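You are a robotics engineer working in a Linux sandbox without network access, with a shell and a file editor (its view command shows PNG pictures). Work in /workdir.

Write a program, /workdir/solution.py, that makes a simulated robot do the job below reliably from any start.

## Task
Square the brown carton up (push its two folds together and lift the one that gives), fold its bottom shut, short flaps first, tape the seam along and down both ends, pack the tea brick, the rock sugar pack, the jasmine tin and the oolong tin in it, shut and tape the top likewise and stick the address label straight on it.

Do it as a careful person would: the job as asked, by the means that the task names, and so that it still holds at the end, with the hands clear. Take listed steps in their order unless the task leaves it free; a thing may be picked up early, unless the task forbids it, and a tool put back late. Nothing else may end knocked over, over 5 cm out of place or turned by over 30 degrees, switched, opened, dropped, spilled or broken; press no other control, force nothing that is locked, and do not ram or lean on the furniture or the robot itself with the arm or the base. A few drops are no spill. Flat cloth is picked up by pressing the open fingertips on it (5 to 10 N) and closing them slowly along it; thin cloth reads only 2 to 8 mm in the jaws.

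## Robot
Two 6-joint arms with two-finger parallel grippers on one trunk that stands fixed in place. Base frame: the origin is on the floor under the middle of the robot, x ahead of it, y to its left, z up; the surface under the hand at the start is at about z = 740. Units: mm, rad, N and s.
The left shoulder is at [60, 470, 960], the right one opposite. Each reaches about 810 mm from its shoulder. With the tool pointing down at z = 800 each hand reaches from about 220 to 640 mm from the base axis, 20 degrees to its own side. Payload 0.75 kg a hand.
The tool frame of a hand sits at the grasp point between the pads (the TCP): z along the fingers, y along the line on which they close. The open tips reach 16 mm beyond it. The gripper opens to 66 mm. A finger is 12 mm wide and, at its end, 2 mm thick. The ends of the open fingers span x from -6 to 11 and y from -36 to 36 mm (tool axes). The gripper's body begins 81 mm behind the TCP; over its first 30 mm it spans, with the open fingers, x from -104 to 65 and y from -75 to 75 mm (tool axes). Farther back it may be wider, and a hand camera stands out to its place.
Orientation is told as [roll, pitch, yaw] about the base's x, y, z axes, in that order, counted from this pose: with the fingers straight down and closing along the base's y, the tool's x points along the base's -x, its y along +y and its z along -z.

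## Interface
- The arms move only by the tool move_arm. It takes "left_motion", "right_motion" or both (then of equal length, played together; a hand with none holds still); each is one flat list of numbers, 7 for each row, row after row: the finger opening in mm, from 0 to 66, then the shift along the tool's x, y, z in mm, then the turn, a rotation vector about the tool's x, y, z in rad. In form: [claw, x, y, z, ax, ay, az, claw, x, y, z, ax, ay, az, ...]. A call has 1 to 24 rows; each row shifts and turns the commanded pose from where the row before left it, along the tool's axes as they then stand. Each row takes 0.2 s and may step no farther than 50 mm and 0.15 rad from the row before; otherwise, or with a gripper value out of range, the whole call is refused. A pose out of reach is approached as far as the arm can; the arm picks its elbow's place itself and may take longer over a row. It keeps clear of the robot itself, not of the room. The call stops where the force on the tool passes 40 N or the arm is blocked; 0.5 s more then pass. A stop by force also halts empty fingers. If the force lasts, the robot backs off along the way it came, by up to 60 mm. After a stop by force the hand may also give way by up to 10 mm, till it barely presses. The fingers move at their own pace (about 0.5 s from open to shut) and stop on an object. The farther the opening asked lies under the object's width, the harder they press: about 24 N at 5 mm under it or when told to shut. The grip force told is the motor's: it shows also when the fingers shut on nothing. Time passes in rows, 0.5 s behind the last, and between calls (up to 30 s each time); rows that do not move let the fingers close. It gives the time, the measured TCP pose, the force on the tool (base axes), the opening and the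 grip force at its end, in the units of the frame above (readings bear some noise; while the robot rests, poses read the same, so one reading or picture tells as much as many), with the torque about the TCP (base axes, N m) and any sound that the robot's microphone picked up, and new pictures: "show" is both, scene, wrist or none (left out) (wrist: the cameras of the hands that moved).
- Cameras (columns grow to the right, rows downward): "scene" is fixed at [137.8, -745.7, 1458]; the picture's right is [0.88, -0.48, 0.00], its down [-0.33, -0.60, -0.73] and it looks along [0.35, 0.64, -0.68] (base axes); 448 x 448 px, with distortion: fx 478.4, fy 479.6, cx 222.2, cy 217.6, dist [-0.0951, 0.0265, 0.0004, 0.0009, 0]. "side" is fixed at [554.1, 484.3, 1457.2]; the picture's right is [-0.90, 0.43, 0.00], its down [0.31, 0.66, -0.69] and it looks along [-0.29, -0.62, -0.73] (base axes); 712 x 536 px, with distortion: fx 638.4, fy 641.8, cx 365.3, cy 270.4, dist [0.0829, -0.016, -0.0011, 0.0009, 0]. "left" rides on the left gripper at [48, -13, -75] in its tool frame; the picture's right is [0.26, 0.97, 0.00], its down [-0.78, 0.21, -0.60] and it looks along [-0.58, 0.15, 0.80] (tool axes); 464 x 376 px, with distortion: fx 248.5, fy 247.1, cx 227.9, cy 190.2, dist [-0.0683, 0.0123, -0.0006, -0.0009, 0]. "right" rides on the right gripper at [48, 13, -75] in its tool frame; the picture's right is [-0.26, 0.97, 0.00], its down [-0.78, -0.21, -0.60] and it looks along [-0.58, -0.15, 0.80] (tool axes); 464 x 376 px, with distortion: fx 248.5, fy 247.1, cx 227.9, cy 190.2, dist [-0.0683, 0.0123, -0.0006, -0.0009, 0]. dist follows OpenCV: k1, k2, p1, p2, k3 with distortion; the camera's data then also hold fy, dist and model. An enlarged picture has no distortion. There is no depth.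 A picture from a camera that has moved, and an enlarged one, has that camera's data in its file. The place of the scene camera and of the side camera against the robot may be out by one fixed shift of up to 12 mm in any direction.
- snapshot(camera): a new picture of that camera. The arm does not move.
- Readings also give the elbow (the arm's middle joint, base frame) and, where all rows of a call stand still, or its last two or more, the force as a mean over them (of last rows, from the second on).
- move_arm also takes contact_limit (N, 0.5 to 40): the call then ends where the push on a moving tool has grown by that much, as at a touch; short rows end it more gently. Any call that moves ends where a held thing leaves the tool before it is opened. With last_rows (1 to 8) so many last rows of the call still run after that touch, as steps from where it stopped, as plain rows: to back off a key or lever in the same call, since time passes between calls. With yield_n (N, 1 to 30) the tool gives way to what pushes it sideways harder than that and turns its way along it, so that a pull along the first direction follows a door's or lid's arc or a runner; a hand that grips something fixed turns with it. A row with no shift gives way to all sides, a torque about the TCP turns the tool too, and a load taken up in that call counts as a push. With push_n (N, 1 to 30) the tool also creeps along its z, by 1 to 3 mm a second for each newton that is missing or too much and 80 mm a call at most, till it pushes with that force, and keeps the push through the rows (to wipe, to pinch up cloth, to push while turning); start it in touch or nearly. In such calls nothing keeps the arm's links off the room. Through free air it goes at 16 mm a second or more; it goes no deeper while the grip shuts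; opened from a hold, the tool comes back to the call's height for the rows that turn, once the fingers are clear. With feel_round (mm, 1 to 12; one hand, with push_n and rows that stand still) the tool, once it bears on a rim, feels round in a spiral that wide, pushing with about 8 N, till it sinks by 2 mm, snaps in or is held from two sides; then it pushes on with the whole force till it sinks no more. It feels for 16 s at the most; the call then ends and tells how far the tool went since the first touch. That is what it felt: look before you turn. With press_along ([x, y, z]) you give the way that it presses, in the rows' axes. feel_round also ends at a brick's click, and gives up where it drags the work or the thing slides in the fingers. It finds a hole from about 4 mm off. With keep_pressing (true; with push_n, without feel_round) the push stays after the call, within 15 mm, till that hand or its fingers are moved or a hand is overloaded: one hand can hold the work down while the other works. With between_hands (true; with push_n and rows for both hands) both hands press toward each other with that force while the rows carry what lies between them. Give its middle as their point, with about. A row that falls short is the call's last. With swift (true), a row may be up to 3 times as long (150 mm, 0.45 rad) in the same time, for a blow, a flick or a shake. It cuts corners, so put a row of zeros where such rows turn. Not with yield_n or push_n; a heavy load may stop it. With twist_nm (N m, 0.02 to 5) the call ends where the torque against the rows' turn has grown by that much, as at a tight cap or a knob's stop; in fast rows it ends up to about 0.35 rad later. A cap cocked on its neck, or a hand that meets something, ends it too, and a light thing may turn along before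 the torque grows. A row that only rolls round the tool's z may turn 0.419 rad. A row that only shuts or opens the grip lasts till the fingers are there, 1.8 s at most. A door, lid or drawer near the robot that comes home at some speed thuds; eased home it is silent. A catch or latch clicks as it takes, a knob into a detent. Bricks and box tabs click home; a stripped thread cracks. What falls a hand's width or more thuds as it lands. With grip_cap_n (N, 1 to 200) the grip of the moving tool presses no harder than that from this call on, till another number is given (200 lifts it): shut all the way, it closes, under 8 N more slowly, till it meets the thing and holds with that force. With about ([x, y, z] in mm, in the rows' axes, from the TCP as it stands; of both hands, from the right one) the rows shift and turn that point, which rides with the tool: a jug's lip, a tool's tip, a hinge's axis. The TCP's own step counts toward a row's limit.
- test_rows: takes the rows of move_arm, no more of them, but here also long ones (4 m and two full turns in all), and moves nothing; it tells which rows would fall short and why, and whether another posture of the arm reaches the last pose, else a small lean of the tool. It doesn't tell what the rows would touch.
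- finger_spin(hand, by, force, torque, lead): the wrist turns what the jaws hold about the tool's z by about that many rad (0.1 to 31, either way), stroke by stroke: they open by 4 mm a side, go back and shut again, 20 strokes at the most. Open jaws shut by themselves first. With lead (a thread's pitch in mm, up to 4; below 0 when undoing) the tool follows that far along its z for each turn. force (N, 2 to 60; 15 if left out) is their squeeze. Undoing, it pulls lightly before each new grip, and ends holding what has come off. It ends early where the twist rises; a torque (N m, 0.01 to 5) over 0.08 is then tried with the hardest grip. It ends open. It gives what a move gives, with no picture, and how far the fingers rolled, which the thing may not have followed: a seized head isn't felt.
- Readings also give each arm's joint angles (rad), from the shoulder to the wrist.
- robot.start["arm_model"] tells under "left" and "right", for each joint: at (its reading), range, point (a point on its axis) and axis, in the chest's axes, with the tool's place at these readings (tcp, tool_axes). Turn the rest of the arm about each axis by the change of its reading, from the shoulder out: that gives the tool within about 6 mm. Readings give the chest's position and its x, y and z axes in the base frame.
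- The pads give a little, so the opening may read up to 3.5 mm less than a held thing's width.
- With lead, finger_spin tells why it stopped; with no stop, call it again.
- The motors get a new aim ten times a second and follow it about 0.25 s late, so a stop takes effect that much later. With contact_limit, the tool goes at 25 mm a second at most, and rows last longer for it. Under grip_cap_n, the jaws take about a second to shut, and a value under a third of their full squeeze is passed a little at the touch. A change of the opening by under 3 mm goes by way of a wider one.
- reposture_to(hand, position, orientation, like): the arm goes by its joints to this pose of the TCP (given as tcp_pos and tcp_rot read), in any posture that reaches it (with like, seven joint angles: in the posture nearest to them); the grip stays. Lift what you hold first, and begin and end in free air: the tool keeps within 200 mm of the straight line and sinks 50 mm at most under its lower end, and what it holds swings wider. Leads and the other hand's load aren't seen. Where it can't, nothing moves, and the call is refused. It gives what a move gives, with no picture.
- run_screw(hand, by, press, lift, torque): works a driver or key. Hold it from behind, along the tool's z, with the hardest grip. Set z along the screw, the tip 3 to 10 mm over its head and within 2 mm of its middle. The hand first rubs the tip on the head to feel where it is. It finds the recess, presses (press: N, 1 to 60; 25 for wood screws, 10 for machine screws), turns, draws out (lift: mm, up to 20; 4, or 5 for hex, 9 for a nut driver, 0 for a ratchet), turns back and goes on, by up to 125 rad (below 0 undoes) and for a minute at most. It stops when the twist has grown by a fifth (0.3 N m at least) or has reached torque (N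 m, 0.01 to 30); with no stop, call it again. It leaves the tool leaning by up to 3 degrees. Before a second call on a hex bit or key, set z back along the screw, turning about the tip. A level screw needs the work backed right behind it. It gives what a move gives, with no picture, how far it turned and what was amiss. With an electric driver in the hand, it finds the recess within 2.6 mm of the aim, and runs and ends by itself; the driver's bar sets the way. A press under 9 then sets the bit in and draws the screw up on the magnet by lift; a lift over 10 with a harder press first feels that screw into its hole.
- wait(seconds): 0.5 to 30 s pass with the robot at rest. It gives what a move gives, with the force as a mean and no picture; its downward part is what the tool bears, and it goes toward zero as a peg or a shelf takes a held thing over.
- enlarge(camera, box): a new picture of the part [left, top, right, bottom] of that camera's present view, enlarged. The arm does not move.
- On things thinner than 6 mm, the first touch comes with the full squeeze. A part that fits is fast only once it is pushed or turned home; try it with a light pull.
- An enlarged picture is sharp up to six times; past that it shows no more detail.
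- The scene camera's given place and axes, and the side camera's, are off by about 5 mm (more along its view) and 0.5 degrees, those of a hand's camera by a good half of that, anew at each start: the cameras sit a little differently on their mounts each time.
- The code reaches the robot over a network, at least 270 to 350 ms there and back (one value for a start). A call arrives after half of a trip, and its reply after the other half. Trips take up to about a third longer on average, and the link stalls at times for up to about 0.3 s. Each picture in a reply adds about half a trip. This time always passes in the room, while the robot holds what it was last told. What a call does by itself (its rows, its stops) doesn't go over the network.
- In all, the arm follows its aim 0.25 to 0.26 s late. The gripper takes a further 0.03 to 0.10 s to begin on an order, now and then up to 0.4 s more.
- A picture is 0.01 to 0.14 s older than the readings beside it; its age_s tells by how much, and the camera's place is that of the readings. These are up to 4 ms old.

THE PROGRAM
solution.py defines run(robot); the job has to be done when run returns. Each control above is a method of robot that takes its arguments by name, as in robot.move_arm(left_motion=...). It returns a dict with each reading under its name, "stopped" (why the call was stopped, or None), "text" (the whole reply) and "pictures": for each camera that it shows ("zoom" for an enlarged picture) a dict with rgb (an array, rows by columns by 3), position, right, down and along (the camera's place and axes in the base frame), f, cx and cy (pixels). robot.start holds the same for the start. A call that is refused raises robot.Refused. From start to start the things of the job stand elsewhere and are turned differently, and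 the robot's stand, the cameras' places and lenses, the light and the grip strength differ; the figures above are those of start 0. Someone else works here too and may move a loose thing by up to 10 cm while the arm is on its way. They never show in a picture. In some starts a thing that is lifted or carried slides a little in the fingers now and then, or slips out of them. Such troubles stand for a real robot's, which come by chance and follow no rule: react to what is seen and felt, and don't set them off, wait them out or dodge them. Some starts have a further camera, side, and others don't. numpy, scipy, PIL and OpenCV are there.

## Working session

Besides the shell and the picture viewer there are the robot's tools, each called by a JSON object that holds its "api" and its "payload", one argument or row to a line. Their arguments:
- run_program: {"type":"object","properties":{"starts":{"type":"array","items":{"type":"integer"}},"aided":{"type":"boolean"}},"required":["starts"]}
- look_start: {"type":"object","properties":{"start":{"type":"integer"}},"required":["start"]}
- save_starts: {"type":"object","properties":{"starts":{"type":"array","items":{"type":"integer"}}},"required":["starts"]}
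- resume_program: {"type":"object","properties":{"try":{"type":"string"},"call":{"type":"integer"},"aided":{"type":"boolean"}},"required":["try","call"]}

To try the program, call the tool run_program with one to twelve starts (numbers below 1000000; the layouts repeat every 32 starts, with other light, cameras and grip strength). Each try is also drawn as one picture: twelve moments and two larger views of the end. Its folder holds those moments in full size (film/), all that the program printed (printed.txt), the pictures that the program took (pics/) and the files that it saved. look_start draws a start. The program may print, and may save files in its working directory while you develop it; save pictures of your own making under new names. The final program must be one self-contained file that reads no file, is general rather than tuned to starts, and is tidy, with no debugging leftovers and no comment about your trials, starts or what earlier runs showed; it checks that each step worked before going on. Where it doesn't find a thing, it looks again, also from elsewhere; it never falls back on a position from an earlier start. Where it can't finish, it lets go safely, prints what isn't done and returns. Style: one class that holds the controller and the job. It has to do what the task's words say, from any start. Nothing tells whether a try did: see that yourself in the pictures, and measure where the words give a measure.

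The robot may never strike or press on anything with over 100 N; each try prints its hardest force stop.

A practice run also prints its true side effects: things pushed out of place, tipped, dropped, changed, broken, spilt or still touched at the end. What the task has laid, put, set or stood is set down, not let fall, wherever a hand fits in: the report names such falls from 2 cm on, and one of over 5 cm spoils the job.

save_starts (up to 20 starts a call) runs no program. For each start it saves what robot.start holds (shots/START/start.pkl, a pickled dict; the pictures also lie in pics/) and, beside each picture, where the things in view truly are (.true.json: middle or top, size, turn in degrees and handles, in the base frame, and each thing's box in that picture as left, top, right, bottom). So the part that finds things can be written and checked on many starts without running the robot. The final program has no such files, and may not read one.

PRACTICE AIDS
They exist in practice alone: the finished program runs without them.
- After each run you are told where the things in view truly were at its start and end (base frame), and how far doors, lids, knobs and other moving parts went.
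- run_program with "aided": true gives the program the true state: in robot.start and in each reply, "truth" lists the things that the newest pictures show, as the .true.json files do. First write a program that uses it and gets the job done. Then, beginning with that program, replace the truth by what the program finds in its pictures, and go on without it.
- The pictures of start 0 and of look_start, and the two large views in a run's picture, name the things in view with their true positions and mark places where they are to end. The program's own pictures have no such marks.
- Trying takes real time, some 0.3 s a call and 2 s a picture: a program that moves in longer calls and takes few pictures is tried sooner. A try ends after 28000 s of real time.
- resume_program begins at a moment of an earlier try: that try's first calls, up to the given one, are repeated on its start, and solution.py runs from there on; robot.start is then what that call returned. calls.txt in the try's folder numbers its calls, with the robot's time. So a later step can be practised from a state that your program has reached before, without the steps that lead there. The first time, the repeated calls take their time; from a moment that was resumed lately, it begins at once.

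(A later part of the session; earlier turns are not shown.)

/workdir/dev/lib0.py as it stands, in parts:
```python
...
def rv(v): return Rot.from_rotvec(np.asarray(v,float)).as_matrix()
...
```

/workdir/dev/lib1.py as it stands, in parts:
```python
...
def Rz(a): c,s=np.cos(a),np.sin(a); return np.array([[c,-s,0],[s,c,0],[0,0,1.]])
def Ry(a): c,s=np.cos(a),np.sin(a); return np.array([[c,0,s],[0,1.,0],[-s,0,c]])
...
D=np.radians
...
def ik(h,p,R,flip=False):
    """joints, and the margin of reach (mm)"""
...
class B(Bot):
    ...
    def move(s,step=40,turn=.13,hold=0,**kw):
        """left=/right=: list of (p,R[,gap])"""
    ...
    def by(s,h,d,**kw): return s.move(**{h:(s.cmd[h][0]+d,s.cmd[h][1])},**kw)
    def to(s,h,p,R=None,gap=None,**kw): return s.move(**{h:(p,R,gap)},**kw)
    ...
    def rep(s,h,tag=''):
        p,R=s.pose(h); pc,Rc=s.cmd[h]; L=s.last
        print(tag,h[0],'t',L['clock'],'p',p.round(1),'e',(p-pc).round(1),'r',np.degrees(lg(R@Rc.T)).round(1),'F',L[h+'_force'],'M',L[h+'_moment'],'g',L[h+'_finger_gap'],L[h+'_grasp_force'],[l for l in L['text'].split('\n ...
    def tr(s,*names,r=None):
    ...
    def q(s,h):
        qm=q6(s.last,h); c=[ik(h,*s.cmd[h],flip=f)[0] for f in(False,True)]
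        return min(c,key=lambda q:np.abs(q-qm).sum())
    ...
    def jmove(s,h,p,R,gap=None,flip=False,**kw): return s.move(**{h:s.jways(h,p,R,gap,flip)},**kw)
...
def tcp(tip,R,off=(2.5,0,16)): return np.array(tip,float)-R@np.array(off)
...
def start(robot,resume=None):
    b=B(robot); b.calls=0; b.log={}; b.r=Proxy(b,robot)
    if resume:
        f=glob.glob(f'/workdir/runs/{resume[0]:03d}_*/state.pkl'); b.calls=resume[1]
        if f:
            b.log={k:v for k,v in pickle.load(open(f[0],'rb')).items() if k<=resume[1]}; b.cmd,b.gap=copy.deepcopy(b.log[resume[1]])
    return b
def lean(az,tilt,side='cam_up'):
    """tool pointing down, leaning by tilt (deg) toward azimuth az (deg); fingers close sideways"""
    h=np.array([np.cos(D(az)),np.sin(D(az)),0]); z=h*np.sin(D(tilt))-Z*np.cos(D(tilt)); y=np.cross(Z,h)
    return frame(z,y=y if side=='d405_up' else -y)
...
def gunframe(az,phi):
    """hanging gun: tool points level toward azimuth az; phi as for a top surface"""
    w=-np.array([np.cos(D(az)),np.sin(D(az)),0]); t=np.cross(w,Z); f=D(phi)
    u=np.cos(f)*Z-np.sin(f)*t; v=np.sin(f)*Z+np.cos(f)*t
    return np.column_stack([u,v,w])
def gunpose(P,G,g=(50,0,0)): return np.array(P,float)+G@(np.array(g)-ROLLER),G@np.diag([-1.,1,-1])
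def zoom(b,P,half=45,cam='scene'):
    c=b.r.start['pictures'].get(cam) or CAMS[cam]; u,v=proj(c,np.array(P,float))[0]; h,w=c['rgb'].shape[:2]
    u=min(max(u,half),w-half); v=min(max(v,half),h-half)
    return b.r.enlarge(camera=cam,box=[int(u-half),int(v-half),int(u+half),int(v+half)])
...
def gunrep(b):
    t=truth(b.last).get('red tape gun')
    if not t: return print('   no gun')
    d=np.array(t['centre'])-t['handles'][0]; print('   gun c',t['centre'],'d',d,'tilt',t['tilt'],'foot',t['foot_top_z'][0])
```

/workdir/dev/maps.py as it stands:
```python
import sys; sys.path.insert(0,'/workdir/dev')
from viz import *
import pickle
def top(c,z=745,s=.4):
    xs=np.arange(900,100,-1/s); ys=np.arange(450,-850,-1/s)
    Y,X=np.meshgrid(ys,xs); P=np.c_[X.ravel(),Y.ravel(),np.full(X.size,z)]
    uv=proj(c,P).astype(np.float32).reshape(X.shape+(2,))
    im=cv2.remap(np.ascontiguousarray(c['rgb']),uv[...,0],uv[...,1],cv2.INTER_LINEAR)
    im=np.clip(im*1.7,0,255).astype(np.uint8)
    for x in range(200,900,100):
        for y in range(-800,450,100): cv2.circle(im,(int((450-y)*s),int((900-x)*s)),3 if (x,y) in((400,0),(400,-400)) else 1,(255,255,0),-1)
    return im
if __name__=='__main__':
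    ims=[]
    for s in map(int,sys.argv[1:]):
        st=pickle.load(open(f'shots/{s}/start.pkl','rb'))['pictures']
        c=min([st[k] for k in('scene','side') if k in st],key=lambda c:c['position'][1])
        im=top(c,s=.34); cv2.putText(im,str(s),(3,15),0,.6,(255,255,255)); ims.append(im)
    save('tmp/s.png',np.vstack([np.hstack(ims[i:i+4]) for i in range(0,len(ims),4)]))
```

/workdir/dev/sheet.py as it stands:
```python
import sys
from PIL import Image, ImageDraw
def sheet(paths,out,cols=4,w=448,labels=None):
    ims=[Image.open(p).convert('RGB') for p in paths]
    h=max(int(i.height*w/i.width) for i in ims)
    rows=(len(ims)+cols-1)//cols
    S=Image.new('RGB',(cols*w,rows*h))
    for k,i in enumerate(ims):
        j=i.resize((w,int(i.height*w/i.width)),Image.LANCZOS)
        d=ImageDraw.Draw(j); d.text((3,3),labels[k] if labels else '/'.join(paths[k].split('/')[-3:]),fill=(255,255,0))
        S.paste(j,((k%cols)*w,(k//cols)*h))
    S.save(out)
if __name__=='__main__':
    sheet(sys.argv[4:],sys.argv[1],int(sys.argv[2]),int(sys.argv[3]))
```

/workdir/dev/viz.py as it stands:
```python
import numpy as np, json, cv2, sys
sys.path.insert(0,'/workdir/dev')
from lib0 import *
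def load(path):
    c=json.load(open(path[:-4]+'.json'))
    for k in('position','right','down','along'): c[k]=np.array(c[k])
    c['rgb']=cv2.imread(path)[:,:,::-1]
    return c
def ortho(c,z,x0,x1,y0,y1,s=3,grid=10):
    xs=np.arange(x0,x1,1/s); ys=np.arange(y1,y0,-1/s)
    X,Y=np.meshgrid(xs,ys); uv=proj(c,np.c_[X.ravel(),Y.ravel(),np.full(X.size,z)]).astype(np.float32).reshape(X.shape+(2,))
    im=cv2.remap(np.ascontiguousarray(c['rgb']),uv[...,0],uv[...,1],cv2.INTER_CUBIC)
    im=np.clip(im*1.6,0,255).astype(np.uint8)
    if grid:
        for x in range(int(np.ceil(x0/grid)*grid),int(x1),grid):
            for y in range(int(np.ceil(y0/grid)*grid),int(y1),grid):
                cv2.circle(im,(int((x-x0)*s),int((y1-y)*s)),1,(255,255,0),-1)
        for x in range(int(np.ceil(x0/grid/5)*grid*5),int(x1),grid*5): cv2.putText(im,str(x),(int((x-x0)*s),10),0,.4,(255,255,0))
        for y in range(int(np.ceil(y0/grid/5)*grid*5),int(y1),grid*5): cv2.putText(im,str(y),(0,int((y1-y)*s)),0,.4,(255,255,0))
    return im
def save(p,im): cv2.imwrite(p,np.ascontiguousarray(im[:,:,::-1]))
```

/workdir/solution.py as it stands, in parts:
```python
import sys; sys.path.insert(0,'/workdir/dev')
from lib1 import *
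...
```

{"api": "resume_program", "payload": {
  "try": "015_start7",
  "call": 22,
  "aided": true
}}

```text
start 7: the program ran to its end; ended at 94 s after 24 calls; force stops 0; side effects: parcel gun is still touched; picture: runs/017_start7/film.png
truly, at the start (base frame, mm): brown carton middle [420.0, -190.0, 742.0], turned -90.0 degrees; tea brick middle [449.0, 41.0, 753.0], turned 155.0 degrees; brown carton inside top [375.0, -190.0, 823.0], turned -90.0 degrees; rock sugar pack middle [527.0, 179.0, 758.0], turned -177.0 degrees; jasmine tin middle [410.0, 151.0, 760.0], turned 84.0 degrees; oolong tin middle [618.0, -65.0, 760.0], turned -180.0 degrees; address label middle [583.0, 60.0, 815.0], turned -90.0 degrees; brown carton front bottom flap middle [329.0, -190.0, 742.0], turned to 0.0 degrees (shut 90.0, open 0.0); brown carton left bottom flap middle [333.0, -160.0, 748.0], turned to 0.0 degrees (shut 90.0, open 0.0); brown carton back bottom flap middle [329.0, -350.0, 751.0], turned to 0.0 degrees (shut 90.0, open 0.0); brown carton left wall middle [420.0, -160.0, 748.0], turned to 2.0 degrees (shut 90.0, open 0.0); brown carton back wall middle [420.0, -350.0, 751.0], turned to 178.0 degrees (shut 90.0, open 0.0); brown carton right bottom flap middle [333.0, -380.0, 745.0], turned to -0.0 degrees (shut 90.0, open 0.0); brown carton right wall middle [420.0, -380.0, 745.0], turned to 2.0 degrees (shut 90.0, open 0.0); brown carton left top flap middle [507.0, -160.0, 748.0], turned to 0.0 degrees (shut 90.0, open 0.0); brown carton front top flap middle [511.0, -190.0, 742.0], turned to 0.0 degrees (shut 90.0, open 0.0)
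truly, at the end (base frame, mm): brown carton middle [422.0, -194.0, 742.0], turned -90.0 degrees; tea brick middle [449.0, 41.0, 753.0], turned 155.0 degrees; brown carton inside top [377.0, -194.0, 823.0], turned -90.0 degrees; rock sugar pack middle [527.0, 179.0, 758.0], turned -177.0 degrees; jasmine tin middle [410.0, 151.0, 760.0], turned 84.0 degrees; oolong tin middle [618.0, -65.0, 760.0], turned -180.0 degrees; address label middle [583.0, 60.0, 815.0], turned -90.0 degrees; red tape gun middle [364.0, -582.0, 984.0], turned -142.0 degrees; label feeder middle [616.0, 60.0, 777.0], turned -90.0 degrees; brown carton left wall middle [422.0, -164.0, 748.0], turned to 2.0 degrees (shut 90.0, open 0.0); brown carton left bottom flap middle [335.0, -163.0, 748.0], turned to 0.0 degrees (shut 90.0, open 0.0); brown carton left top flap middle [509.0, -164.0, 748.0], turned to 0.0 degrees (shut 90.0, open 0.0); brown carton right wall middle [421.0, -384.0, 745.0], turned to 2.0 degrees (shut 90.0, open 0.0); brown carton right bottom flap middle [333.0, -384.0, 744.0], turned to -0.1 degrees (shut 90.0, open 0.0); brown carton back wall middle [421.0, -354.0, 751.0], turned to 178.0 degrees (shut 90.0, open 0.0); brown carton back bottom flap middle [329.0, -353.0, 751.0], turned to 0.5 degrees (shut 90.0, open 0.0)
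truly, parts that move: brown carton front bottom flap turns from 90 (shut) to 0 (open) degrees: 0 at the start, 0 to 0.1 on the way, 0.1 at the end; brown carton left bottom flap turns from 90 (shut) to 0 (open) degrees: 0 at the start, 0 to 0 on the way, 0 at the end; brown carton back bottom flap turns from 90 (shut) to 0 (open) degrees: 0 at the start, 0 to 0.6 on the way, 0.5 at the end; brown carton left wall turns from 90 (shut) to 0 (open) degrees: 2 at the start, 2 to 2 on the way, 2 at the end; brown carton back wall turns from 90 (shut) to 0 (open) degrees: 178 at the start, 178 to 178 on the way, 178 at the end; brown carton right bottom flap turns from 90 (shut) to 0 (open) degrees: -0 at the start, -0.1 to -0 on the way, -0.1 at the end; brown carton right wall turns from 90 (shut) to 0 (open) degrees: 2 at the start, 2 to 2 on the way, 2 at the end; brown carton left top flap turns from 90 (shut) to 0 (open) degrees: 0 at the start, 0 to 0 on the way, 0 at the end
.1 -2.5  0.4] F [-0.2, -0.5, 17.4] M [-0.59, 0.11, -0.03] g 21.8 33.1 
   gun c [310.0, -377.0, 913.0] d [ -1. -56. -77.] tilt 88 foot 747.0
 r t 60.6 p [ 311.3 -286.1  943.4] e [ 4.2 -3.9  7.7] r [-0.6 -1.3 -0.6] F [-0.1, -4.9, 7.7] M [-0.61, -0.15, 0.0] g 22.7 33.4 
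   carton ([423.0, -196.0, 742.0], -91.0, 0) BB=0.6 BW=178 LW=2
 r t 62.6 p [ 309.4 -285.2  973.6] e [ 2.3 -3.  -3.1] r [-0.3  0.2 -0.5] F [0.0, -0.7, -7.6] M [0.24, -0.08, 0.0] g 21.8 33.7 
   carton ([423.0, -196.0, 742.0], -91.0, 0) BW=178 LW=2
REACH right [ 395.75 -267.16 1001.73] [ 0.53 -0.1   2.66  3.1   0.93 -0.41] 405
STOP  ['right hand out of reach, approached as far as the arm can: row 5 (row 5: joint 4 at its end (1 is at the shoulder); short by 7.0 mm and 0.052 rad)']
STOP  ['right hand out of reach, approached as far as the arm can: row 1 (row 1: joint 4 at its end (1 is at the shoulder); short by 11.0 mm and 0.122 rad)']
REACH right [ 388.91 -261.36  985.39] [ 0.54 -0.07  2.68  3.07  0.95 -0.39] 410
STOP  ['right hand out of reach, approached as far as the arm can: row 1 (row 1: joint 4 at its end (1 is at the shoulder); short by 8.0 mm and 0.07 rad)']
(450, -166) r t 70.6 p [ 386.7 -266.8  991.2] e [0. 0. 0.] r [0. 0. 0.] F [-0.7, -0.6, -3.1] M [0.04, 0.2, -0.03] g 21.8 33.1 
   gun c [400.0, -291.0, 956.0] d [ 23. -51. -77.] tilt 85 foot 788.0
REACH right [ 383.65 -263.32  989.35] [ 0.58 -0.1   2.7  -3.12  0.94 -0.45] 415
 r t 78.7 p [ 346.2 -189.3  973.4] e [ 54.  -30.4  39.7] r [ -1.5   0.  -47.8] F [-1.6, -2.6, -3.1] M [0.1, 0.18, -0.01] g 21.8 33.5 
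   carton ([422.0, -194.0, 742.0], -90.0, 0) BW=178 LW=2
 r t 80.8 p [ 345.7 -187.7 1007.1] e [ 53.5 -28.8  30.4] r [ -2.3   0.6 -47.7] F [0.7, -0.7, -8.6] M [0.21, 0.09, 0.04] g 21.8 33.5 
   carton ([422.0, -194.0, 742.0], -90.0, 0) BW=178 LW=2
REACH right [ 573.65 -411.16  985.96] [ 0.11  0.26  2.23  3.13  0.85 -0.43] 286
(590, -480) r t 88.0 p [ 353.7 -592.9  975.7] e [-243.4 -160.7   50. ] r [  0.7  -0.3 -47.3] F [0.9, 1.3, -1.3] M [0.2, -0.02, 0.01] g 21.8 33.1 
   gun c [331.0, -614.0, 940.0] d [-42. -35. -78.] tilt 87 foot 773.0
 r t 90.9 p [ 386.7 -561.5  972. ] e [-210.4 -179.3   46.3] r [  0.7  -0.1 -47.4] F [-2.5, -1.9, -2.2] M [0.25, -0.15, 0.08] g 21.8 32.9 
   carton ([422.0, -194.0, 742.0], -90.0, 0) BW=178 LW=2 RW=2
 r t 93.2 p [ 386.4 -561.1 1017.4] e [-210.7 -178.9   40.7] r [  0.    0.5 -47.5] F [0.1, -0.1, -8.0] M [0.11, -0.22, 0.0] g 21.8 33.0 
   carton ([422.0, -194.0, 742.0], -90.0, 0) BW=178 LW=2 RW=2
```

```bash
cd /workdir; head -8 runs/017_start7/printed.txt | cut -c1-260; rm tmp/s.png; python3 dev/sheet.py tmp/s.png 4 350 $(ls runs/017_start7/pics/*zoom.png | tail -4)
```

```text
(530, -450) r t 45.5 p [ 538.4 -398.8  948.5] e [ 1.3  3.4 12.8] r [-0.1 -1.6 -0. ] F [-3.0, -0.2, 9.3] M [-0.41, 0.1, -0.09] g 21.8 32.4 
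   gun c [539.0, -427.0, 913.0] d [ -1. -55. -78.] tilt 88 foot 747.0
 r t 49.2 p [ 540.6 -336.1  948. ] e [ 3.5 -3.9 12.3] r [-0.  -1.5 -0.5] F [-2.6, -2.6, 8.9] M [-0.52, -0.08, 0.03] g 21.8 33.3 
   carton ([423.0, -196.0, 742.0], -91.0, 0) BT=0.6 BW=178 LW=2
 r t 51.2 p [ 538.6 -333.2  962.5] e [  1.5  -1.  -14.2] r [ 0.5  1.9 -0.3] F [4.0, 1.9, -8.3] M [0.25, -0.1, 0.01] g 21.8 33.2 
   carton ([423.0, -196.0, 742.0], -91.0, 0) BW=178 LW=2
(300, -400) r t 56.9 p [ 309.9 -348.   948.5] e [ 2.8  4.2 12.8] r [ 0.1 -2.5  0.4] F [-0.2, -0.5, 17.4] M [-0.59, 0.11, -0.03] g 21.8 33.1 
   gun c [310.0, -377.0, 913.0] d [ -1. -56. -77.] tilt 88 foot 747.0
```

View /workdir/tmp/s.png

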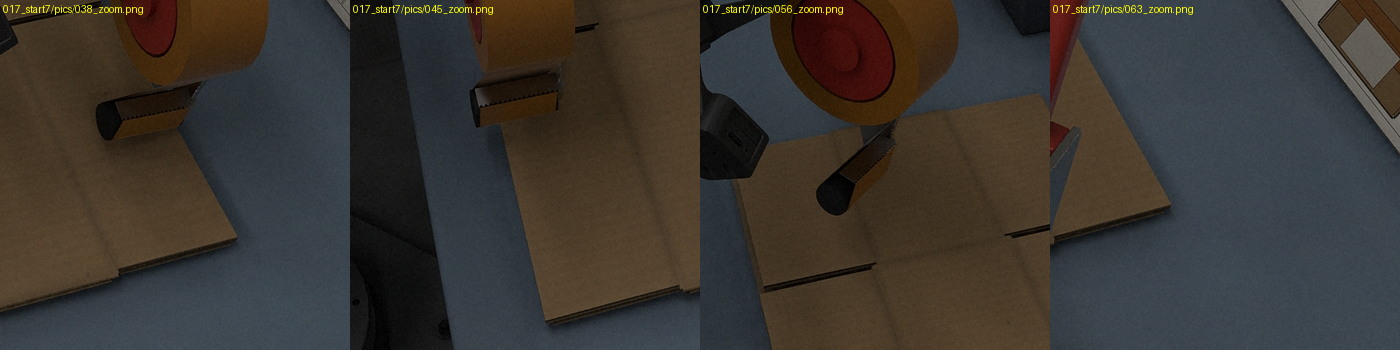

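```bash
cd /workdir
cat > dev/e1.py <<'E'
import sys; sys.path.insert(0,'/workdir/dev')
from lib1 import *
def run(robot):
    b=start(robot,(15,22))
    g=(50,0,4)
    def test(G,p0,p1,z,tag):
        b.to('right',*gunpose([*p0,805],G,g)); b.to('right',*gunpose([*p0,z],G,g),step=10,hold=5); b.rep('right',tag); gunrep(b)
        b.to('right',*gunpose([*p1,z],G,g),step=5); b.rep('right')
        b.to('right',*gunpose([*p1,795],G,g),step=8); zoom(b,[*(np.array(p0)+p1)/2,760],50)
    b.by('left',[0,0,60]); b.by('left',[0,200,100])
    P=Ry(D(3.5))
    test(P@gunframe(0,218),(420,-200),(420,-140),752,'218')
    b.to('right',*gunpose([420,-300,820],P@gunframe(0,160),g))
    test(P@gunframe(0,112),(420,-430),(420,-380),750,'112')
    b.to('right',*gunpose([420,-300,850],P@gunframe(0,160),g))
    test(P@gunframe(0,160),(580,-330),(580,-280),744,'table')
    b.to('right',*gunpose([450,-200,1000],P@gunframe(0,160),g))
    G=Rz(D(90))@P@gunframe(0,155)
    b.jmove('right',*gunpose([450,-166,1000],G,g))
    test(G,(420,-166),(330,-166),752,'endwall')
    test(G,(420,-166),(500,-166),752,'endwall back')
E
cp dev/e1.py solution.py
```

```text
(no output)
```

{"api": "resume_program", "payload": {
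  "try": "015_start7",
  "call": 22,
  "aided": true
}}

```text
start 7: the program ran to its end; ended at 118 s after 32 calls; force stops 0; side effects: parcel gun is still touched; picture: runs/018_start7/film.png
truly, at the start (base frame, mm): brown carton middle [420.0, -190.0, 742.0], turned -90.0 degrees; tea brick middle [449.0, 41.0, 753.0], turned 155.0 degrees; brown carton inside top [375.0, -190.0, 823.0], turned -90.0 degrees; rock sugar pack middle [527.0, 179.0, 758.0], turned -177.0 degrees; jasmine tin middle [410.0, 151.0, 760.0], turned 84.0 degrees; oolong tin middle [618.0, -65.0, 760.0], turned -180.0 degrees; address label middle [583.0, 60.0, 815.0], turned -90.0 degrees; brown carton front bottom flap middle [329.0, -190.0, 742.0], turned to 0.0 degrees (shut 90.0, open 0.0); brown carton left bottom flap middle [333.0, -160.0, 748.0], turned to 0.0 degrees (shut 90.0, open 0.0); brown carton back bottom flap middle [329.0, -350.0, 751.0], turned to 0.0 degrees (shut 90.0, open 0.0); brown carton left wall middle [420.0, -160.0, 748.0], turned to 2.0 degrees (shut 90.0, open 0.0); brown carton back wall middle [420.0, -350.0, 751.0], turned to 178.0 degrees (shut 90.0, open 0.0); brown carton right bottom flap middle [333.0, -380.0, 745.0], turned to -0.0 degrees (shut 90.0, open 0.0); brown carton right wall middle [420.0, -380.0, 745.0], turned to 2.0 degrees (shut 90.0, open 0.0); brown carton left top flap middle [507.0, -160.0, 748.0], turned to 0.0 degrees (shut 90.0, open 0.0); brown carton front top flap middle [511.0, -190.0, 742.0], turned to 0.0 degrees (shut 90.0, open 0.0)
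truly, at the end (base frame, mm): brown carton middle [415.0, -193.0, 742.0], turned -91.0 degrees; tea brick middle [449.0, 41.0, 753.0], turned 155.0 degrees; brown carton inside top [370.0, -192.0, 823.0], turned -91.0 degrees; rock sugar pack middle [527.0, 179.0, 758.0], turned -177.0 degrees; jasmine tin middle [410.0, 151.0, 760.0], turned 84.0 degrees; oolong tin middle [618.0, -65.0, 760.0], turned -180.0 degrees; address label middle [583.0, 60.0, 815.0], turned -90.0 degrees; red tape gun middle [481.0, -151.0, 923.0], turned -8.0 degrees; brown carton left wall middle [415.0, -163.0, 748.0], turned to 2.0 degrees (shut 90.0, open 0.0); brown carton left top flap middle [503.0, -165.0, 748.0], turned to 0.4 degrees (shut 90.0, open 0.0); brown carton front top flap middle [506.0, -195.0, 742.0], turned to 0.0 degrees (shut 90.0, open 0.0); brown carton left bottom flap middle [328.0, -161.0, 748.0], turned to 0.2 degrees (shut 90.0, open 0.0); label feeder middle [616.0, 60.0, 777.0], turned -90.0 degrees; brown carton front bottom flap middle [323.0, -191.0, 742.0], turned to 0.0 degrees (shut 90.0, open 0.0); brown carton back wall middle [411.0, -353.0, 751.0], turned to 178.0 degrees (shut 90.0, open 0.0); brown carton back top flap middle [502.0, -355.0, 751.0], turned to 0.4 degrees (shut 90.0, open 0.0)
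truly, parts that move: brown carton front bottom flap turns from 90 (shut) to 0 (open) degrees: 0 at the start, 0 to 0.1 on the way, 0 at the end; brown carton left bottom flap turns from 90 (shut) to 0 (open) degrees: 0 at the start, 0 to 0.3 on the way, 0.2 at the end; brown carton back bottom flap turns from 90 (shut) to 0 (open) degrees: 0 at the start, 0 to 0 on the way, 0 at the end; brown carton left wall turns from 90 (shut) to 0 (open) degrees: 2 at the start, 2 to 2 on the way, 2 at the end; brown carton back wall turns from 90 (shut) to 0 (open) degrees: 178 at the start, 178 to 178 on the way, 178 at the end; brown carton right bottom flap turns from 90 (shut) to 0 (open) degrees: -0 at the start, -0 to -0 on the way, 0 at the end; brown carton right wall turns from 90 (shut) to 0 (open) degrees: 2 at the start, 2 to 2 on the way, 2 at the end; brown carton left top flap turns from 90 (shut) to 0 (open) degrees: 0 at the start, 0 to 0.4 on the way, 0.4 at the end
218 r t 49.3 p [ 427.  -337.   889.1] e [ 3.4  3.3 11.9] r [ 1.3 -1.8  0.1] F [-1.7, -0.6, 11.4] M [0.32, -0.12, 0.01] g 21.8 32.7 
   gun c [426.0, -317.0, 841.0] d [ -3.  47. -83.] tilt 88 foot 683.0
 r t 52.5 p [ 430.8 -288.3  889.1] e [ 7.2 -8.  11.9] r [ 0.8 -1.8 -1.8] F [-1.4, -3.1, 8.7] M [0.26, -0.42, 0.06] g 21.8 33.1 
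112 r t 63.1 p [ 424.2 -271.2  854.8] e [ 2.1 -0.2  4.4] r [-1.6 -0.4  0.1] F [-0.2, -1.7, 4.8] M [-0.86, -0.04, 0.0] g 21.8 32.4 
   gun c [426.0, -313.0, 854.0] d [  2. -95. -13.] tilt 86 foot 744.0
 r t 66.0 p [ 425.2 -224.6  854. ] e [ 3.1 -3.6  3.6] r [-1.1 -0.4 -0.4] F [-0.9, -3.9, 4.0] M [-0.76, -0.14, -0.02] g 22.1 33.2 
table r t 76.2 p [ 589.3 -297.1  940.8] e [ 2.   1.1 11.6] r [-0.2 -1.2 -0.1] F [-3.3, -2.5, 8.2] M [-0.29, 0.19, -0.06] g 21.8 32.8 
   gun c [588.0, -322.0, 903.0] d [ -3. -48. -81.] tilt 87 foot 736.0
 r t 79.1 p [ 590.8 -252.5  940.7] e [ 3.5 -4.3 11.5] r [ 0.  -1.3 -0.6] F [-1.8, -2.5, 6.2] M [-0.27, -0.24, 0.03] g 21.8 32.8 
endwall r t 99.7 p [ 376.  -156.5  946.6] e [ 3.8  2.4 12.9] r [ 1.6 -1.6  0.1] F [-3.3, -1.6, 11.4] M [-0.11, -0.31, -0.02] g 21.8 32.4 
   gun c [406.0, -151.0, 911.0] d [ 57.  -4. -75.] tilt 87 foot 744.0
 r t 104.2 p [ 291.4 -156.7  942.3] e [9.2 2.2 8.6] r [ 1.5 -2.3 -0.4] F [4.3, 1.5, 6.0] M [0.05, -0.71, 0.04] g 22.1 32.6 
endwall back r t 111.4 p [ 374.3 -155.7  946.3] e [ 2.1  3.2 12.6] r [ 1.5 -1.3  0.4] F [-3.3, -0.7, 11.5] M [-0.15, -0.2, -0.02] g 21.8 32.9 
   gun c [404.0, -149.0, 911.0] d [ 57.  -1. -75.] tilt 88 foot 745.0
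 r t 115.5 p [ 450.4 -152.6  945.7] e [-1.8  6.3 12. ] r [ 1.4 -1.5  0.7] F [-4.9, -0.1, 9.0] M [-0.02, -0.28, -0.02] g 21.8 32.8
```

```bash
cd /workdir; head -5 runs/018_start7/printed.txt | cut -c1-260; rm tmp/s.png; python3 dev/sheet.py tmp/s.png 5 300 $(ls runs/018_start7/pics/*zoom.png | tail -5)
```

```text
218 r t 49.3 p [ 427.  -337.   889.1] e [ 3.4  3.3 11.9] r [ 1.3 -1.8  0.1] F [-1.7, -0.6, 11.4] M [0.32, -0.12, 0.01] g 21.8 32.7 
   gun c [426.0, -317.0, 841.0] d [ -3.  47. -83.] tilt 88 foot 683.0
 r t 52.5 p [ 430.8 -288.3  889.1] e [ 7.2 -8.  11.9] r [ 0.8 -1.8 -1.8] F [-1.4, -3.1, 8.7] M [0.26, -0.42, 0.06] g 21.8 33.1 
112 r t 63.1 p [ 424.2 -271.2  854.8] e [ 2.1 -0.2  4.4] r [-1.6 -0.4  0.1] F [-0.2, -1.7, 4.8] M [-0.86, -0.04, 0.0] g 21.8 32.4 
   gun c [426.0, -313.0, 854.0] d [  2. -95. -13.] tilt 86 foot 744.0
```

View /workdir/tmp/s.png

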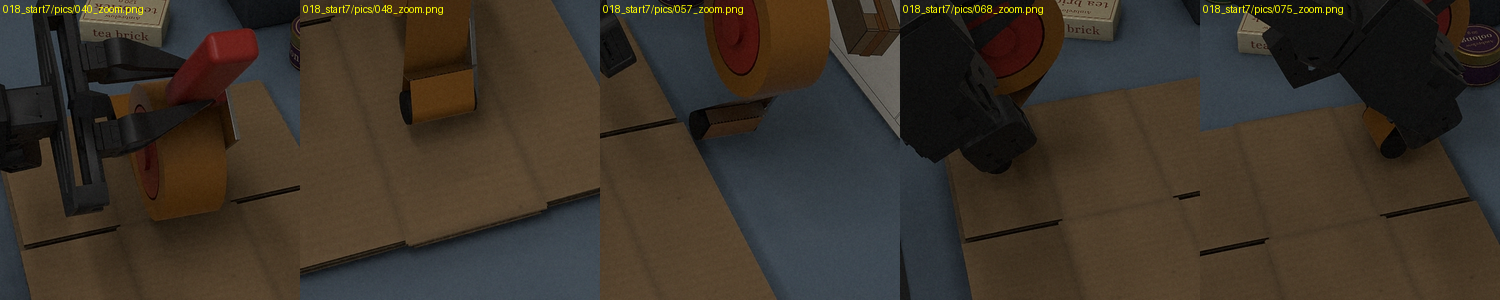

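```bash
cd /workdir
cat > dev/maps2.py <<'E'
import sys; sys.path.insert(0,'/workdir/dev')
from viz import *
from maps import top
import pickle,glob
def things(s):
    T={}
    for f in glob.glob(f'/workdir/shots/{s}/pics/*.true.json'):
        for t in json.load(open(f))['things']: T[t['name']]=t
    return T
if __name__=='__main__':
  ims=[]; S=.29
  for s in range(32):
    st=pickle.load(open(f'shots/{s}/start.pkl','rb'))['pictures']
    c=min([st[k] for k in('scene','side') if k in st],key=lambda c:c['position'][1])
    im=top(c,s=S); T=things(s)
    px=lambda P:(int((450-P[1])*S),int((900-P[0])*S))
    for n,col in(('tea brick',(255,255,200)),('rock sugar pack',(255,128,0)),('jasmine tin',(0,255,0)),('oolong tin',(255,0,255)),('address label',(255,255,255))):
        if n in T:
            t=T[n]; a=np.radians(t['yaw']); u=np.array([np.cos(a),np.sin(a)]); v=np.array([-u[1],u[0]]); c0=np.array(t['centre'][:2]); l,w=t['size'][:2]
            cv2.polylines(im,[np.array([px(c0+i*u*l/2+j*v*w/2) for i,j in((1,1),(1,-1),(-1,-1),(-1,1))])],True,col,1)
    cv2.putText(im,str(s),(3,15),0,.6,(255,255,255)); ims.append(im[22:-12])
  for i,s in enumerate(range(32)): cv2.putText(ims[i],str(s),(3,15),0,.6,(255,255,255))
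  save('tmp/s.png',np.vstack([np.hstack(ims[i:i+4]) for i in range(0,len(ims),4)]))
E
python3 dev/maps2.py
```

```text
(no output)
```

View /workdir/tmp/s.png

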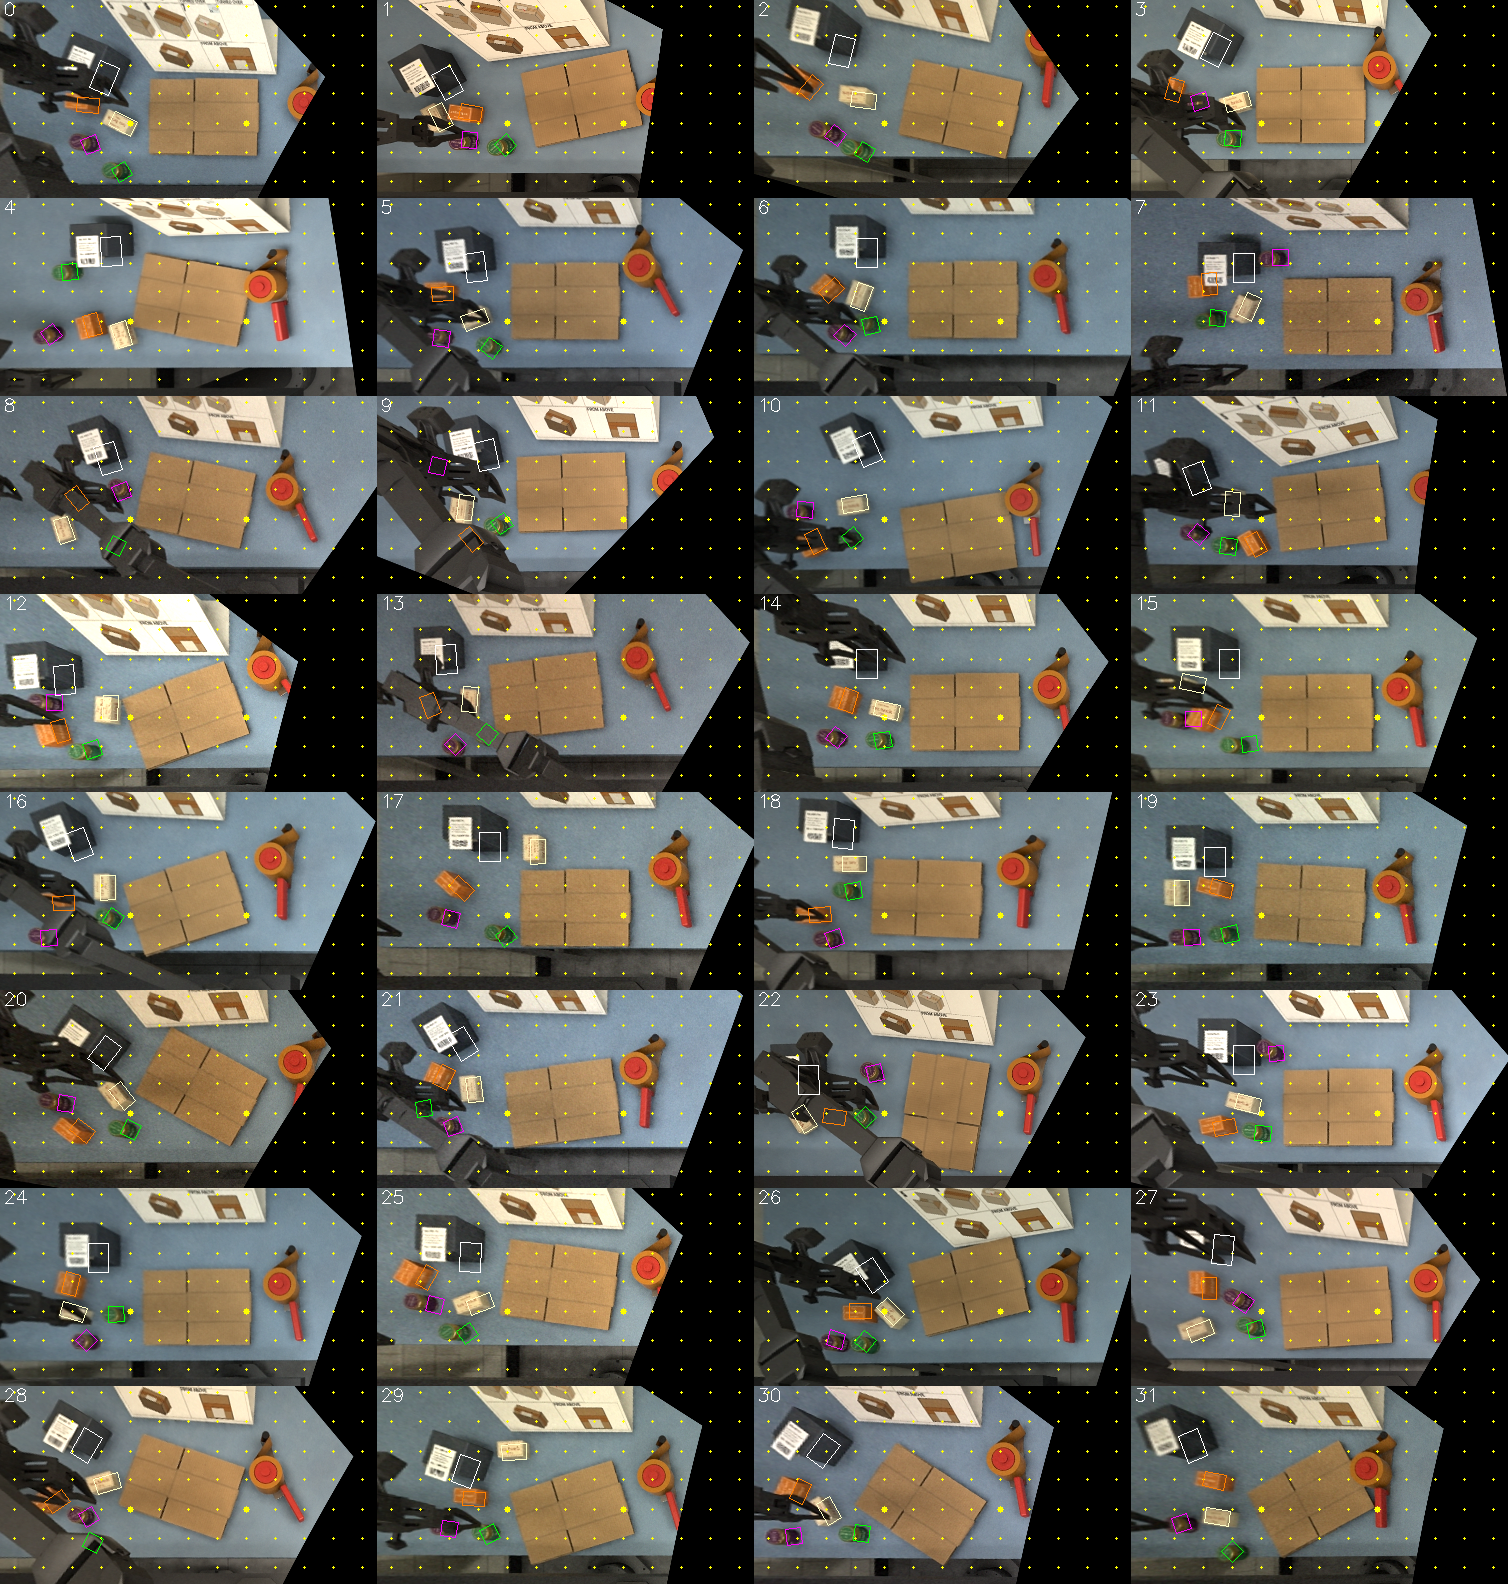

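```bash
cd /workdir; cat > dev/geo.py <<'E'
from lib1 import *
def boxpts(lo,hi,d=7):
    ax=[np.linspace(a,b,max(2,int(np.ceil((b-a)/d))+1)) for a,b in zip(lo,hi)]
    P=np.stack(np.meshgrid(*ax,indexing='ij'),-1).reshape(-1,3)
    return P[(np.isclose(P,lo)|np.isclose(P,hi)).any(1)]
def hand(h,gap):
    s=1 if h=='right' else -1; out={}
    F=[]
    for z in np.linspace(16,-72,16):
        t=min(1,(16-z)/62); x0=-3-24*t; x1=8+11*t; w=1.5+24.5*t
        for g in(1,-1): F.append(boxpts([x0,gap/2,z],[x1,gap/2+w,z+.01])*[1,g,1])
    out['finger']=np.vstack(F)
    out['rail']=boxpts([-20,-75,-98],[20,75,-72]); out['motor']=boxpts([-40,-24,-165],[15,24,-98])
    out['d405']=np.vstack([boxpts([-108,-21,-133],[-65,21,-93]),boxpts([-70,-15,-150],[-40,15,-120])])
    out['cube']=boxpts([42,13*s-11,-92],[62,13*s+11,-72]); out['wrist']=boxpts([-25,-30,-220],[25,30,-165])
    return out
def carton(c,Rm,flaps={},wall=90):
    """c middle of the walls, Rm columns: long axis a, short axis b, up. flaps: {'+a':angle...} upper flaps, 'l+a' lower"""
    B={}
    def add(n,ctr,A,half): B[n]=(c+Rm@ctr,Rm@A,np.array(half,float))
    for n,d,e,L,W,hz in(('+a',X,Y,107,74,47),('-a',-X,Y,107,74,47),('+b',Y,X,77,107,51),('-b',-Y,X,77,107,51)):
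        add('w'+n,d*(L+1.5),np.column_stack([d,e,Z]),[1.5,W+3,hz])
        for pre,sg in(('',1),('l',-1)):
            a=D(flaps.get(pre+n,0)); u=sg*Z*np.cos(a)-d*np.sin(a); nn=d*np.cos(a)+sg*Z*np.sin(a)
            add('f'+pre+n,d*L+sg*Z*hz+u*40+nn*1.5,np.column_stack([nn,e,u]),[1.5,W,40])
    return B
def dist(P,box):
    c,A,h=box; q=np.abs((P-c)@A)-h
    return np.linalg.norm(np.maximum(q,0),axis=1)+np.minimum(q.max(1),0)
_H={}
def clear(h,p,R,gap,B,skip=(),top=3):
    H=_H.get((h,gap)) or _H.setdefault((h,gap),hand(h,gap)); out=[]
    for k,P in H.items():
        W=p+P@R.T
        out.append((round(W[:,2].min()-740,1),k,'table'))
        for n,b in B.items():
            if (k,n) not in skip: out.append((round(float(dist(W,b).min()),1),k,n))
    return [(float(a),b,c) for a,b,c in sorted(out)[:top]]
E
cat > dev/e1.py <<'E'
import sys; sys.path.insert(0,'/workdir/dev')
from lib1 import *
def run(robot):
    b=start(robot,(12,48))
    c=np.array([419,-173,823.]); A=Rz(D(3)); e=A@Y
    RL=lean(-80,55,'d405_up'); RR=A@lean(90,90,'d405_up')
    up=15
    pl=lambda c,d: tcp(c+e*(110+d),RL); pr=lambda c,d,R: tcp(c-e*(110+d),R)
    g=c+[0,0,up]
    b.by('right',[0,-60,20]); b.jmove('right',pr(g+[0,0,60],50,RR),RR,52); b.jmove('left',pl(g+[0,0,60],40),RL,0)
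    b.move(left=(pl(g,25),RL),right=(pr(g,25,RR),RR)); b.rep('left'); b.rep('right'); b.tr('carton')
    b.move(left=(pl(g,-12),RL),right=(pr(g,-12,RR),RR),step=8,show='scene'); b.rep('left'); b.rep('right'); b.tr('carton')
    g2=np.array([400,-173,930.])
    b.move(left=(pl(g2,-12),RL),right=(pr(g2,-12,RR),RR),step=15); b.rep('left'); b.rep('right'); b.tr('carton')
    R2=rv(e*D(90))@RR
    W=[rv(e*D(a))@RR for a in range(6,91,6)]
    b.move(left=[(pl(g2,-12),RL)]*len(W),right=[(pr(g2,-12,R),R) for R in W],show='scene'); b.rep('left'); b.rep('right'); b.tr('carton')
    g3=np.array([400,-173,869.])
    b.move(left=(pl(g3,-12),RL),right=(pr(g3,-12,R2),R2),step=10); b.rep('left'); b.rep('right'); b.tr('carton')
    b.move(left=(pl(g3,30),RL),right=(pr(g3,30,R2),R2),step=8,show='scene'); b.rep('left'); b.rep('right'); b.tr('carton')
E
cp dev/e1.py solution.py; python3 -c "
import sys; sys.path.insert(0,'dev')
from lib1 import *
for a in(-180,-135,-90,0,90,135,180): print(a,ik('right',[400,-290,900],Ry(D(a))@lean(90,90,'d405_up')))
print(ik('left',[400,-50,930],lean(-80,55,'d405_up')))"
```

```text
-180 (array([-0.06,  0.6 ,  2.12,  1.52,  1.59,  0.42]), np.float64(260.03260945984806))
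-135 (array([-0.06,  0.6 ,  2.12,  1.52,  1.59,  1.2 ]), np.float64(260.03260945984806))
-90 (array([-0.06,  0.6 ,  2.12,  1.52,  1.59,  1.99]), np.float64(260.03260945984806))
0 (array([-0.06,  0.6 ,  2.12,  1.52,  1.59, -2.72]), np.float64(260.03260945984806))
90 (array([-0.06,  0.6 ,  2.12,  1.52,  1.59, -1.15]), np.float64(260.03260945984806))
135 (array([-0.06,  0.6 ,  2.12,  1.52,  1.59, -0.37]), np.float64(260.03260945984806))
180 (array([-0.06,  0.6 ,  2.12,  1.52,  1.59,  0.42]), np.float64(260.03260945984806))
(array([ 0.86,  0.56,  1.49,  1.16,  0.48, -1.44]), np.float64(123.12332146088397))
```

{"api": "resume_program", "payload": {
  "try": "012_start7",
  "call": 48,
  "aided": true
}}

```text
start 7: the program ran to its end; ended at 154 s after 11 calls; force stops 0; side effects: none; picture: runs/019_start7/film.png
truly, at the start (base frame, mm): brown carton middle [420.0, -190.0, 742.0], turned -90.0 degrees; tea brick middle [449.0, 41.0, 753.0], turned 155.0 degrees; brown carton inside top [375.0, -190.0, 823.0], turned -90.0 degrees; rock sugar pack middle [527.0, 179.0, 758.0], turned -177.0 degrees; jasmine tin middle [410.0, 151.0, 760.0], turned 84.0 degrees; oolong tin middle [618.0, -65.0, 760.0], turned -180.0 degrees; address label middle [583.0, 60.0, 815.0], turned -90.0 degrees; brown carton front bottom flap middle [329.0, -190.0, 742.0], turned to 0.0 degrees (shut 90.0, open 0.0); brown carton left bottom flap middle [333.0, -160.0, 748.0], turned to 0.0 degrees (shut 90.0, open 0.0); brown carton back bottom flap middle [329.0, -350.0, 751.0], turned to 0.0 degrees (shut 90.0, open 0.0); brown carton left wall middle [420.0, -160.0, 748.0], turned to 2.0 degrees (shut 90.0, open 0.0); brown carton back wall middle [420.0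, -350.0, 751.0], turned to 178.0 degrees (shut 90.0, open 0.0); brown carton right bottom flap middle [333.0, -380.0, 745.0], turned to -0.0 degrees (shut 90.0, open 0.0); brown carton right wall middle [420.0, -380.0, 745.0], turned to 2.0 degrees (shut 90.0, open 0.0); brown carton left top flap middle [507.0, -160.0, 748.0], turned to 0.0 degrees (shut 90.0, open 0.0); brown carton front top flap middle [511.0, -190.0, 742.0], turned to 0.0 degrees (shut 90.0, open 0.0)
truly, at the end (base frame, mm): brown carton middle [422.0, -115.0, 742.0], turned -86.0 degrees; tea brick middle [452.0, 49.0, 753.0], turned 164.0 degrees; rock sugar pack middle [527.0, 179.0, 758.0], turned -177.0 degrees; jasmine tin middle [410.0, 151.0, 760.0], turned 84.0 degrees; oolong tin middle [618.0, -65.0, 760.0], turned -180.0 degrees; address label middle [583.0, 60.0, 815.0], turned -90.0 degrees; brown carton left wall middle [415.0, -33.0, 819.0], turned to 68.7 degrees (shut 90.0, open 0.0); brown carton right wall middle [432.0, -256.0, 818.0], turned to 68.7 degrees (shut 90.0, open 0.0); brown carton left bottom flap middle [328.0, -40.0, 819.0], turned to 0.0 degrees (shut 90.0, open 0.0); brown carton right bottom flap middle [345.0, -262.0, 817.0], turned to 0.0 degrees (shut 90.0, open 0.0); brown carton right top flap middle [520.0, -249.0, 817.0], turned to -0.0 degrees (shut 90.0, open 0.0); brown carton back wall middle [426.0, -173.0, 895.0], turned to 111.3 degrees (shut 90.0, open 0.0); brown carton back bottom flap middle [335.0, -180.0, 895.0], turned to 0.0 degrees (shut 90.0, open 0.0); brown carton front bottom flap middle [331.0, -122.0, 742.0], turned to 0.1 degrees (shut 90.0, open 0.0); brown carton back top flap middle [517.0, -166.0, 895.0], turned to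 0.0 degrees (shut 90.0, open 0.0); brown carton front top flap middle [513.0, -108.0, 743.0], turned to 1.1 degrees (shut 90.0, open 0.0)
truly, parts that move: brown carton front bottom flap turns from 90 (shut) to 0 (open) degrees: 0 at the start, 0 to 0.1 on the way, 0.1 at the end; brown carton left bottom flap turns from 90 (shut) to 0 (open) degrees: 0 at the start, 0 to 0 on the way, 0 at the end; brown carton back bottom flap turns from 90 (shut) to 0 (open) degrees: 0 at the start, 0 to 0 on the way, 0 at the end; brown carton left wall turns from 90 (shut) to 0 (open) degrees: 2 at the start, 2 to 85.5 on the way, 68.7 at the end; brown carton back wall turns from 90 (shut) to 0 (open) degrees: 178 at the start, 94.5 to 178 on the way, 111.3 at the end; brown carton right bottom flap turns from 90 (shut) to 0 (open) degrees: -0 at the start, -0 to -0 on the way, 0 at the end; brown carton right wall turns from 90 (shut) to 0 (open) degrees: 2 at the start, 2 to 85.5 on the way, 68.7 at the end; brown carton left top flap turns from 90 (shut) to 0 (open) degrees: 0 at the start, 0 to 1.2 on the way, 1.1 at the end
 l t 140.6 p [408.5 -23.2 850.5] e [-1.4  3.5  1.3] r [0.1 0.2 0.1] F [-1.9, 3.8, 1.0] M [-0.02, 0.07, -0.03] g 0.0 25.2 
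 r t 140.6 p [ 428.8 -320.7  844. ] e [1.9 3.1 3.5] r [0.4 0.5 0.2] F [-2.5, -0.1, 2.7] M [0.04, 0.05, 0.07] g 51.8 0.0 
   carton ([419.0, -167.0, 742.0], -87.0, 0) BW=94.5 LW=85.5 RW=85.5
 l t 142.5 p [427.9 -48.9 846.8] e [16.1 14.7 -2.4] r [ 0.5 -0.1  1.8] F [-3.7, 11.6, 2.0] M [0.07, 0.0, -0.05] g 0.0 25.2 
 r t 142.5 p [ 437.9 -301.2  841.8] e [ 12.9 -14.4   1.3] r [ 0.2 -0.1 -2.4] F [1.8, -9.6, 0.1] M [0.06, 0.04, 0.1] g 52.2 0.7 
   carton ([430.0, -138.0, 744.0], -89.0, 1) BW=109.7 LW=70.3 RW=70.3
 l t 145.0 p [418.7 -44.5 921.8] e [ 25.9  19.1 -19.4] r [1.5 0.6 2.6] F [3.1, 7.5, -3.0] M [0.03, -0.05, 0.11] g 0.0 24.6 
 r t 145.0 p [ 416.1 -298.   927.6] e [ 10.1 -11.2  -4.9] r [ 0.1  0.2 -2.4] F [3.5, -8.3, -3.5] M [-0.09, -0.09, -0.28] g 52.2 0.0 
   carton ([423.0, -124.0, 829.0], -92.0, 5) BW=118.6 LW=61.4 RW=61.4
 l t 149.0 p [417.8 -44.8 922.4] e [ 25.   18.8 -18.8] r [1.7 0.5 2.4] F [2.7, 7.0, -3.5] M [0.06, -0.03, 0.07] g 0.0 24.8 
 r t 149.0 p [ 415.9 -297.7  930.1] e [  7.4 -11.    0.1] r [ 0.6  0.  -2. ] F [-3.1, -9.7, 0.5] M [0.27, -0.09, 0.0] g 52.2 0.5 
   carton ([372.0, -126.0, 853.0], -84.0, 35) BW=121.1 LT=1.2 LW=58.9 RW=58.9
 l t 151.5 p [400.  -60.4 886.5] e [7.2 3.2 6.3] r [-0.5 -0.4  0.6] F [-0.2, 1.6, 2.8] M [-0.03, 0.05, -0.05] g 0.0 24.7 
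 r t 151.5 p [ 411.8 -287.5  872. ] e [ 3.3 -0.8  3. ] r [ 0.5  0.7 -0.7] F [-2.3, -2.7, 1.7] M [0.12, 0.07, 0.0] g 51.8 0.0 
   carton ([424.0, -112.0, 771.0], -84.0, 16) BW=131.7 LT=1.1 LW=48.3 RW=48.3
 l t 153.6 p [389.  -23.3 871.7] e [-1.6 -1.6 -8.5] r [ 0.5  0.5 -0.1] F [3.7, -4.2, -2.1] M [0.04, -0.03, 0.05] g 0.0 25.0 
 r t 153.6 p [ 412.2 -324.2  870.7] e [1.5 4.5 1.7] r [0.5 0.  0.1] F [-2.7, 1.2, 2.0] M [-0.05, -0.03, -0.07] g 51.8 0.0 
   carton ([422.0, -115.0, 742.0], -86.0, 0) BW=111.3 FT=1.1 LW=68.7 RW=68.7
```

```bash
cd /workdir; head -5 runs/019_start7/printed.txt | cut -c1-260; rm tmp/s.png; python3 dev/sheet.py tmp/s.png 3 400 $(ls runs/019_start7/pics/*scene.png | tail -3)
```

```text
 l t 140.6 p [408.5 -23.2 850.5] e [-1.4  3.5  1.3] r [0.1 0.2 0.1] F [-1.9, 3.8, 1.0] M [-0.02, 0.07, -0.03] g 0.0 25.2 
 r t 140.6 p [ 428.8 -320.7  844. ] e [1.9 3.1 3.5] r [0.4 0.5 0.2] F [-2.5, -0.1, 2.7] M [0.04, 0.05, 0.07] g 51.8 0.0 
   carton ([419.0, -167.0, 742.0], -87.0, 0) BW=94.5 LW=85.5 RW=85.5
 l t 142.5 p [427.9 -48.9 846.8] e [16.1 14.7 -2.4] r [ 0.5 -0.1  1.8] F [-3.7, 11.6, 2.0] M [0.07, 0.0, -0.05] g 0.0 25.2 
 r t 142.5 p [ 437.9 -301.2  841.8] e [ 12.9 -14.4   1.3] r [ 0.2 -0.1 -2.4] F [1.8, -9.6, 0.1] M [0.06, 0.04, 0.1] g 52.2 0.7 
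```

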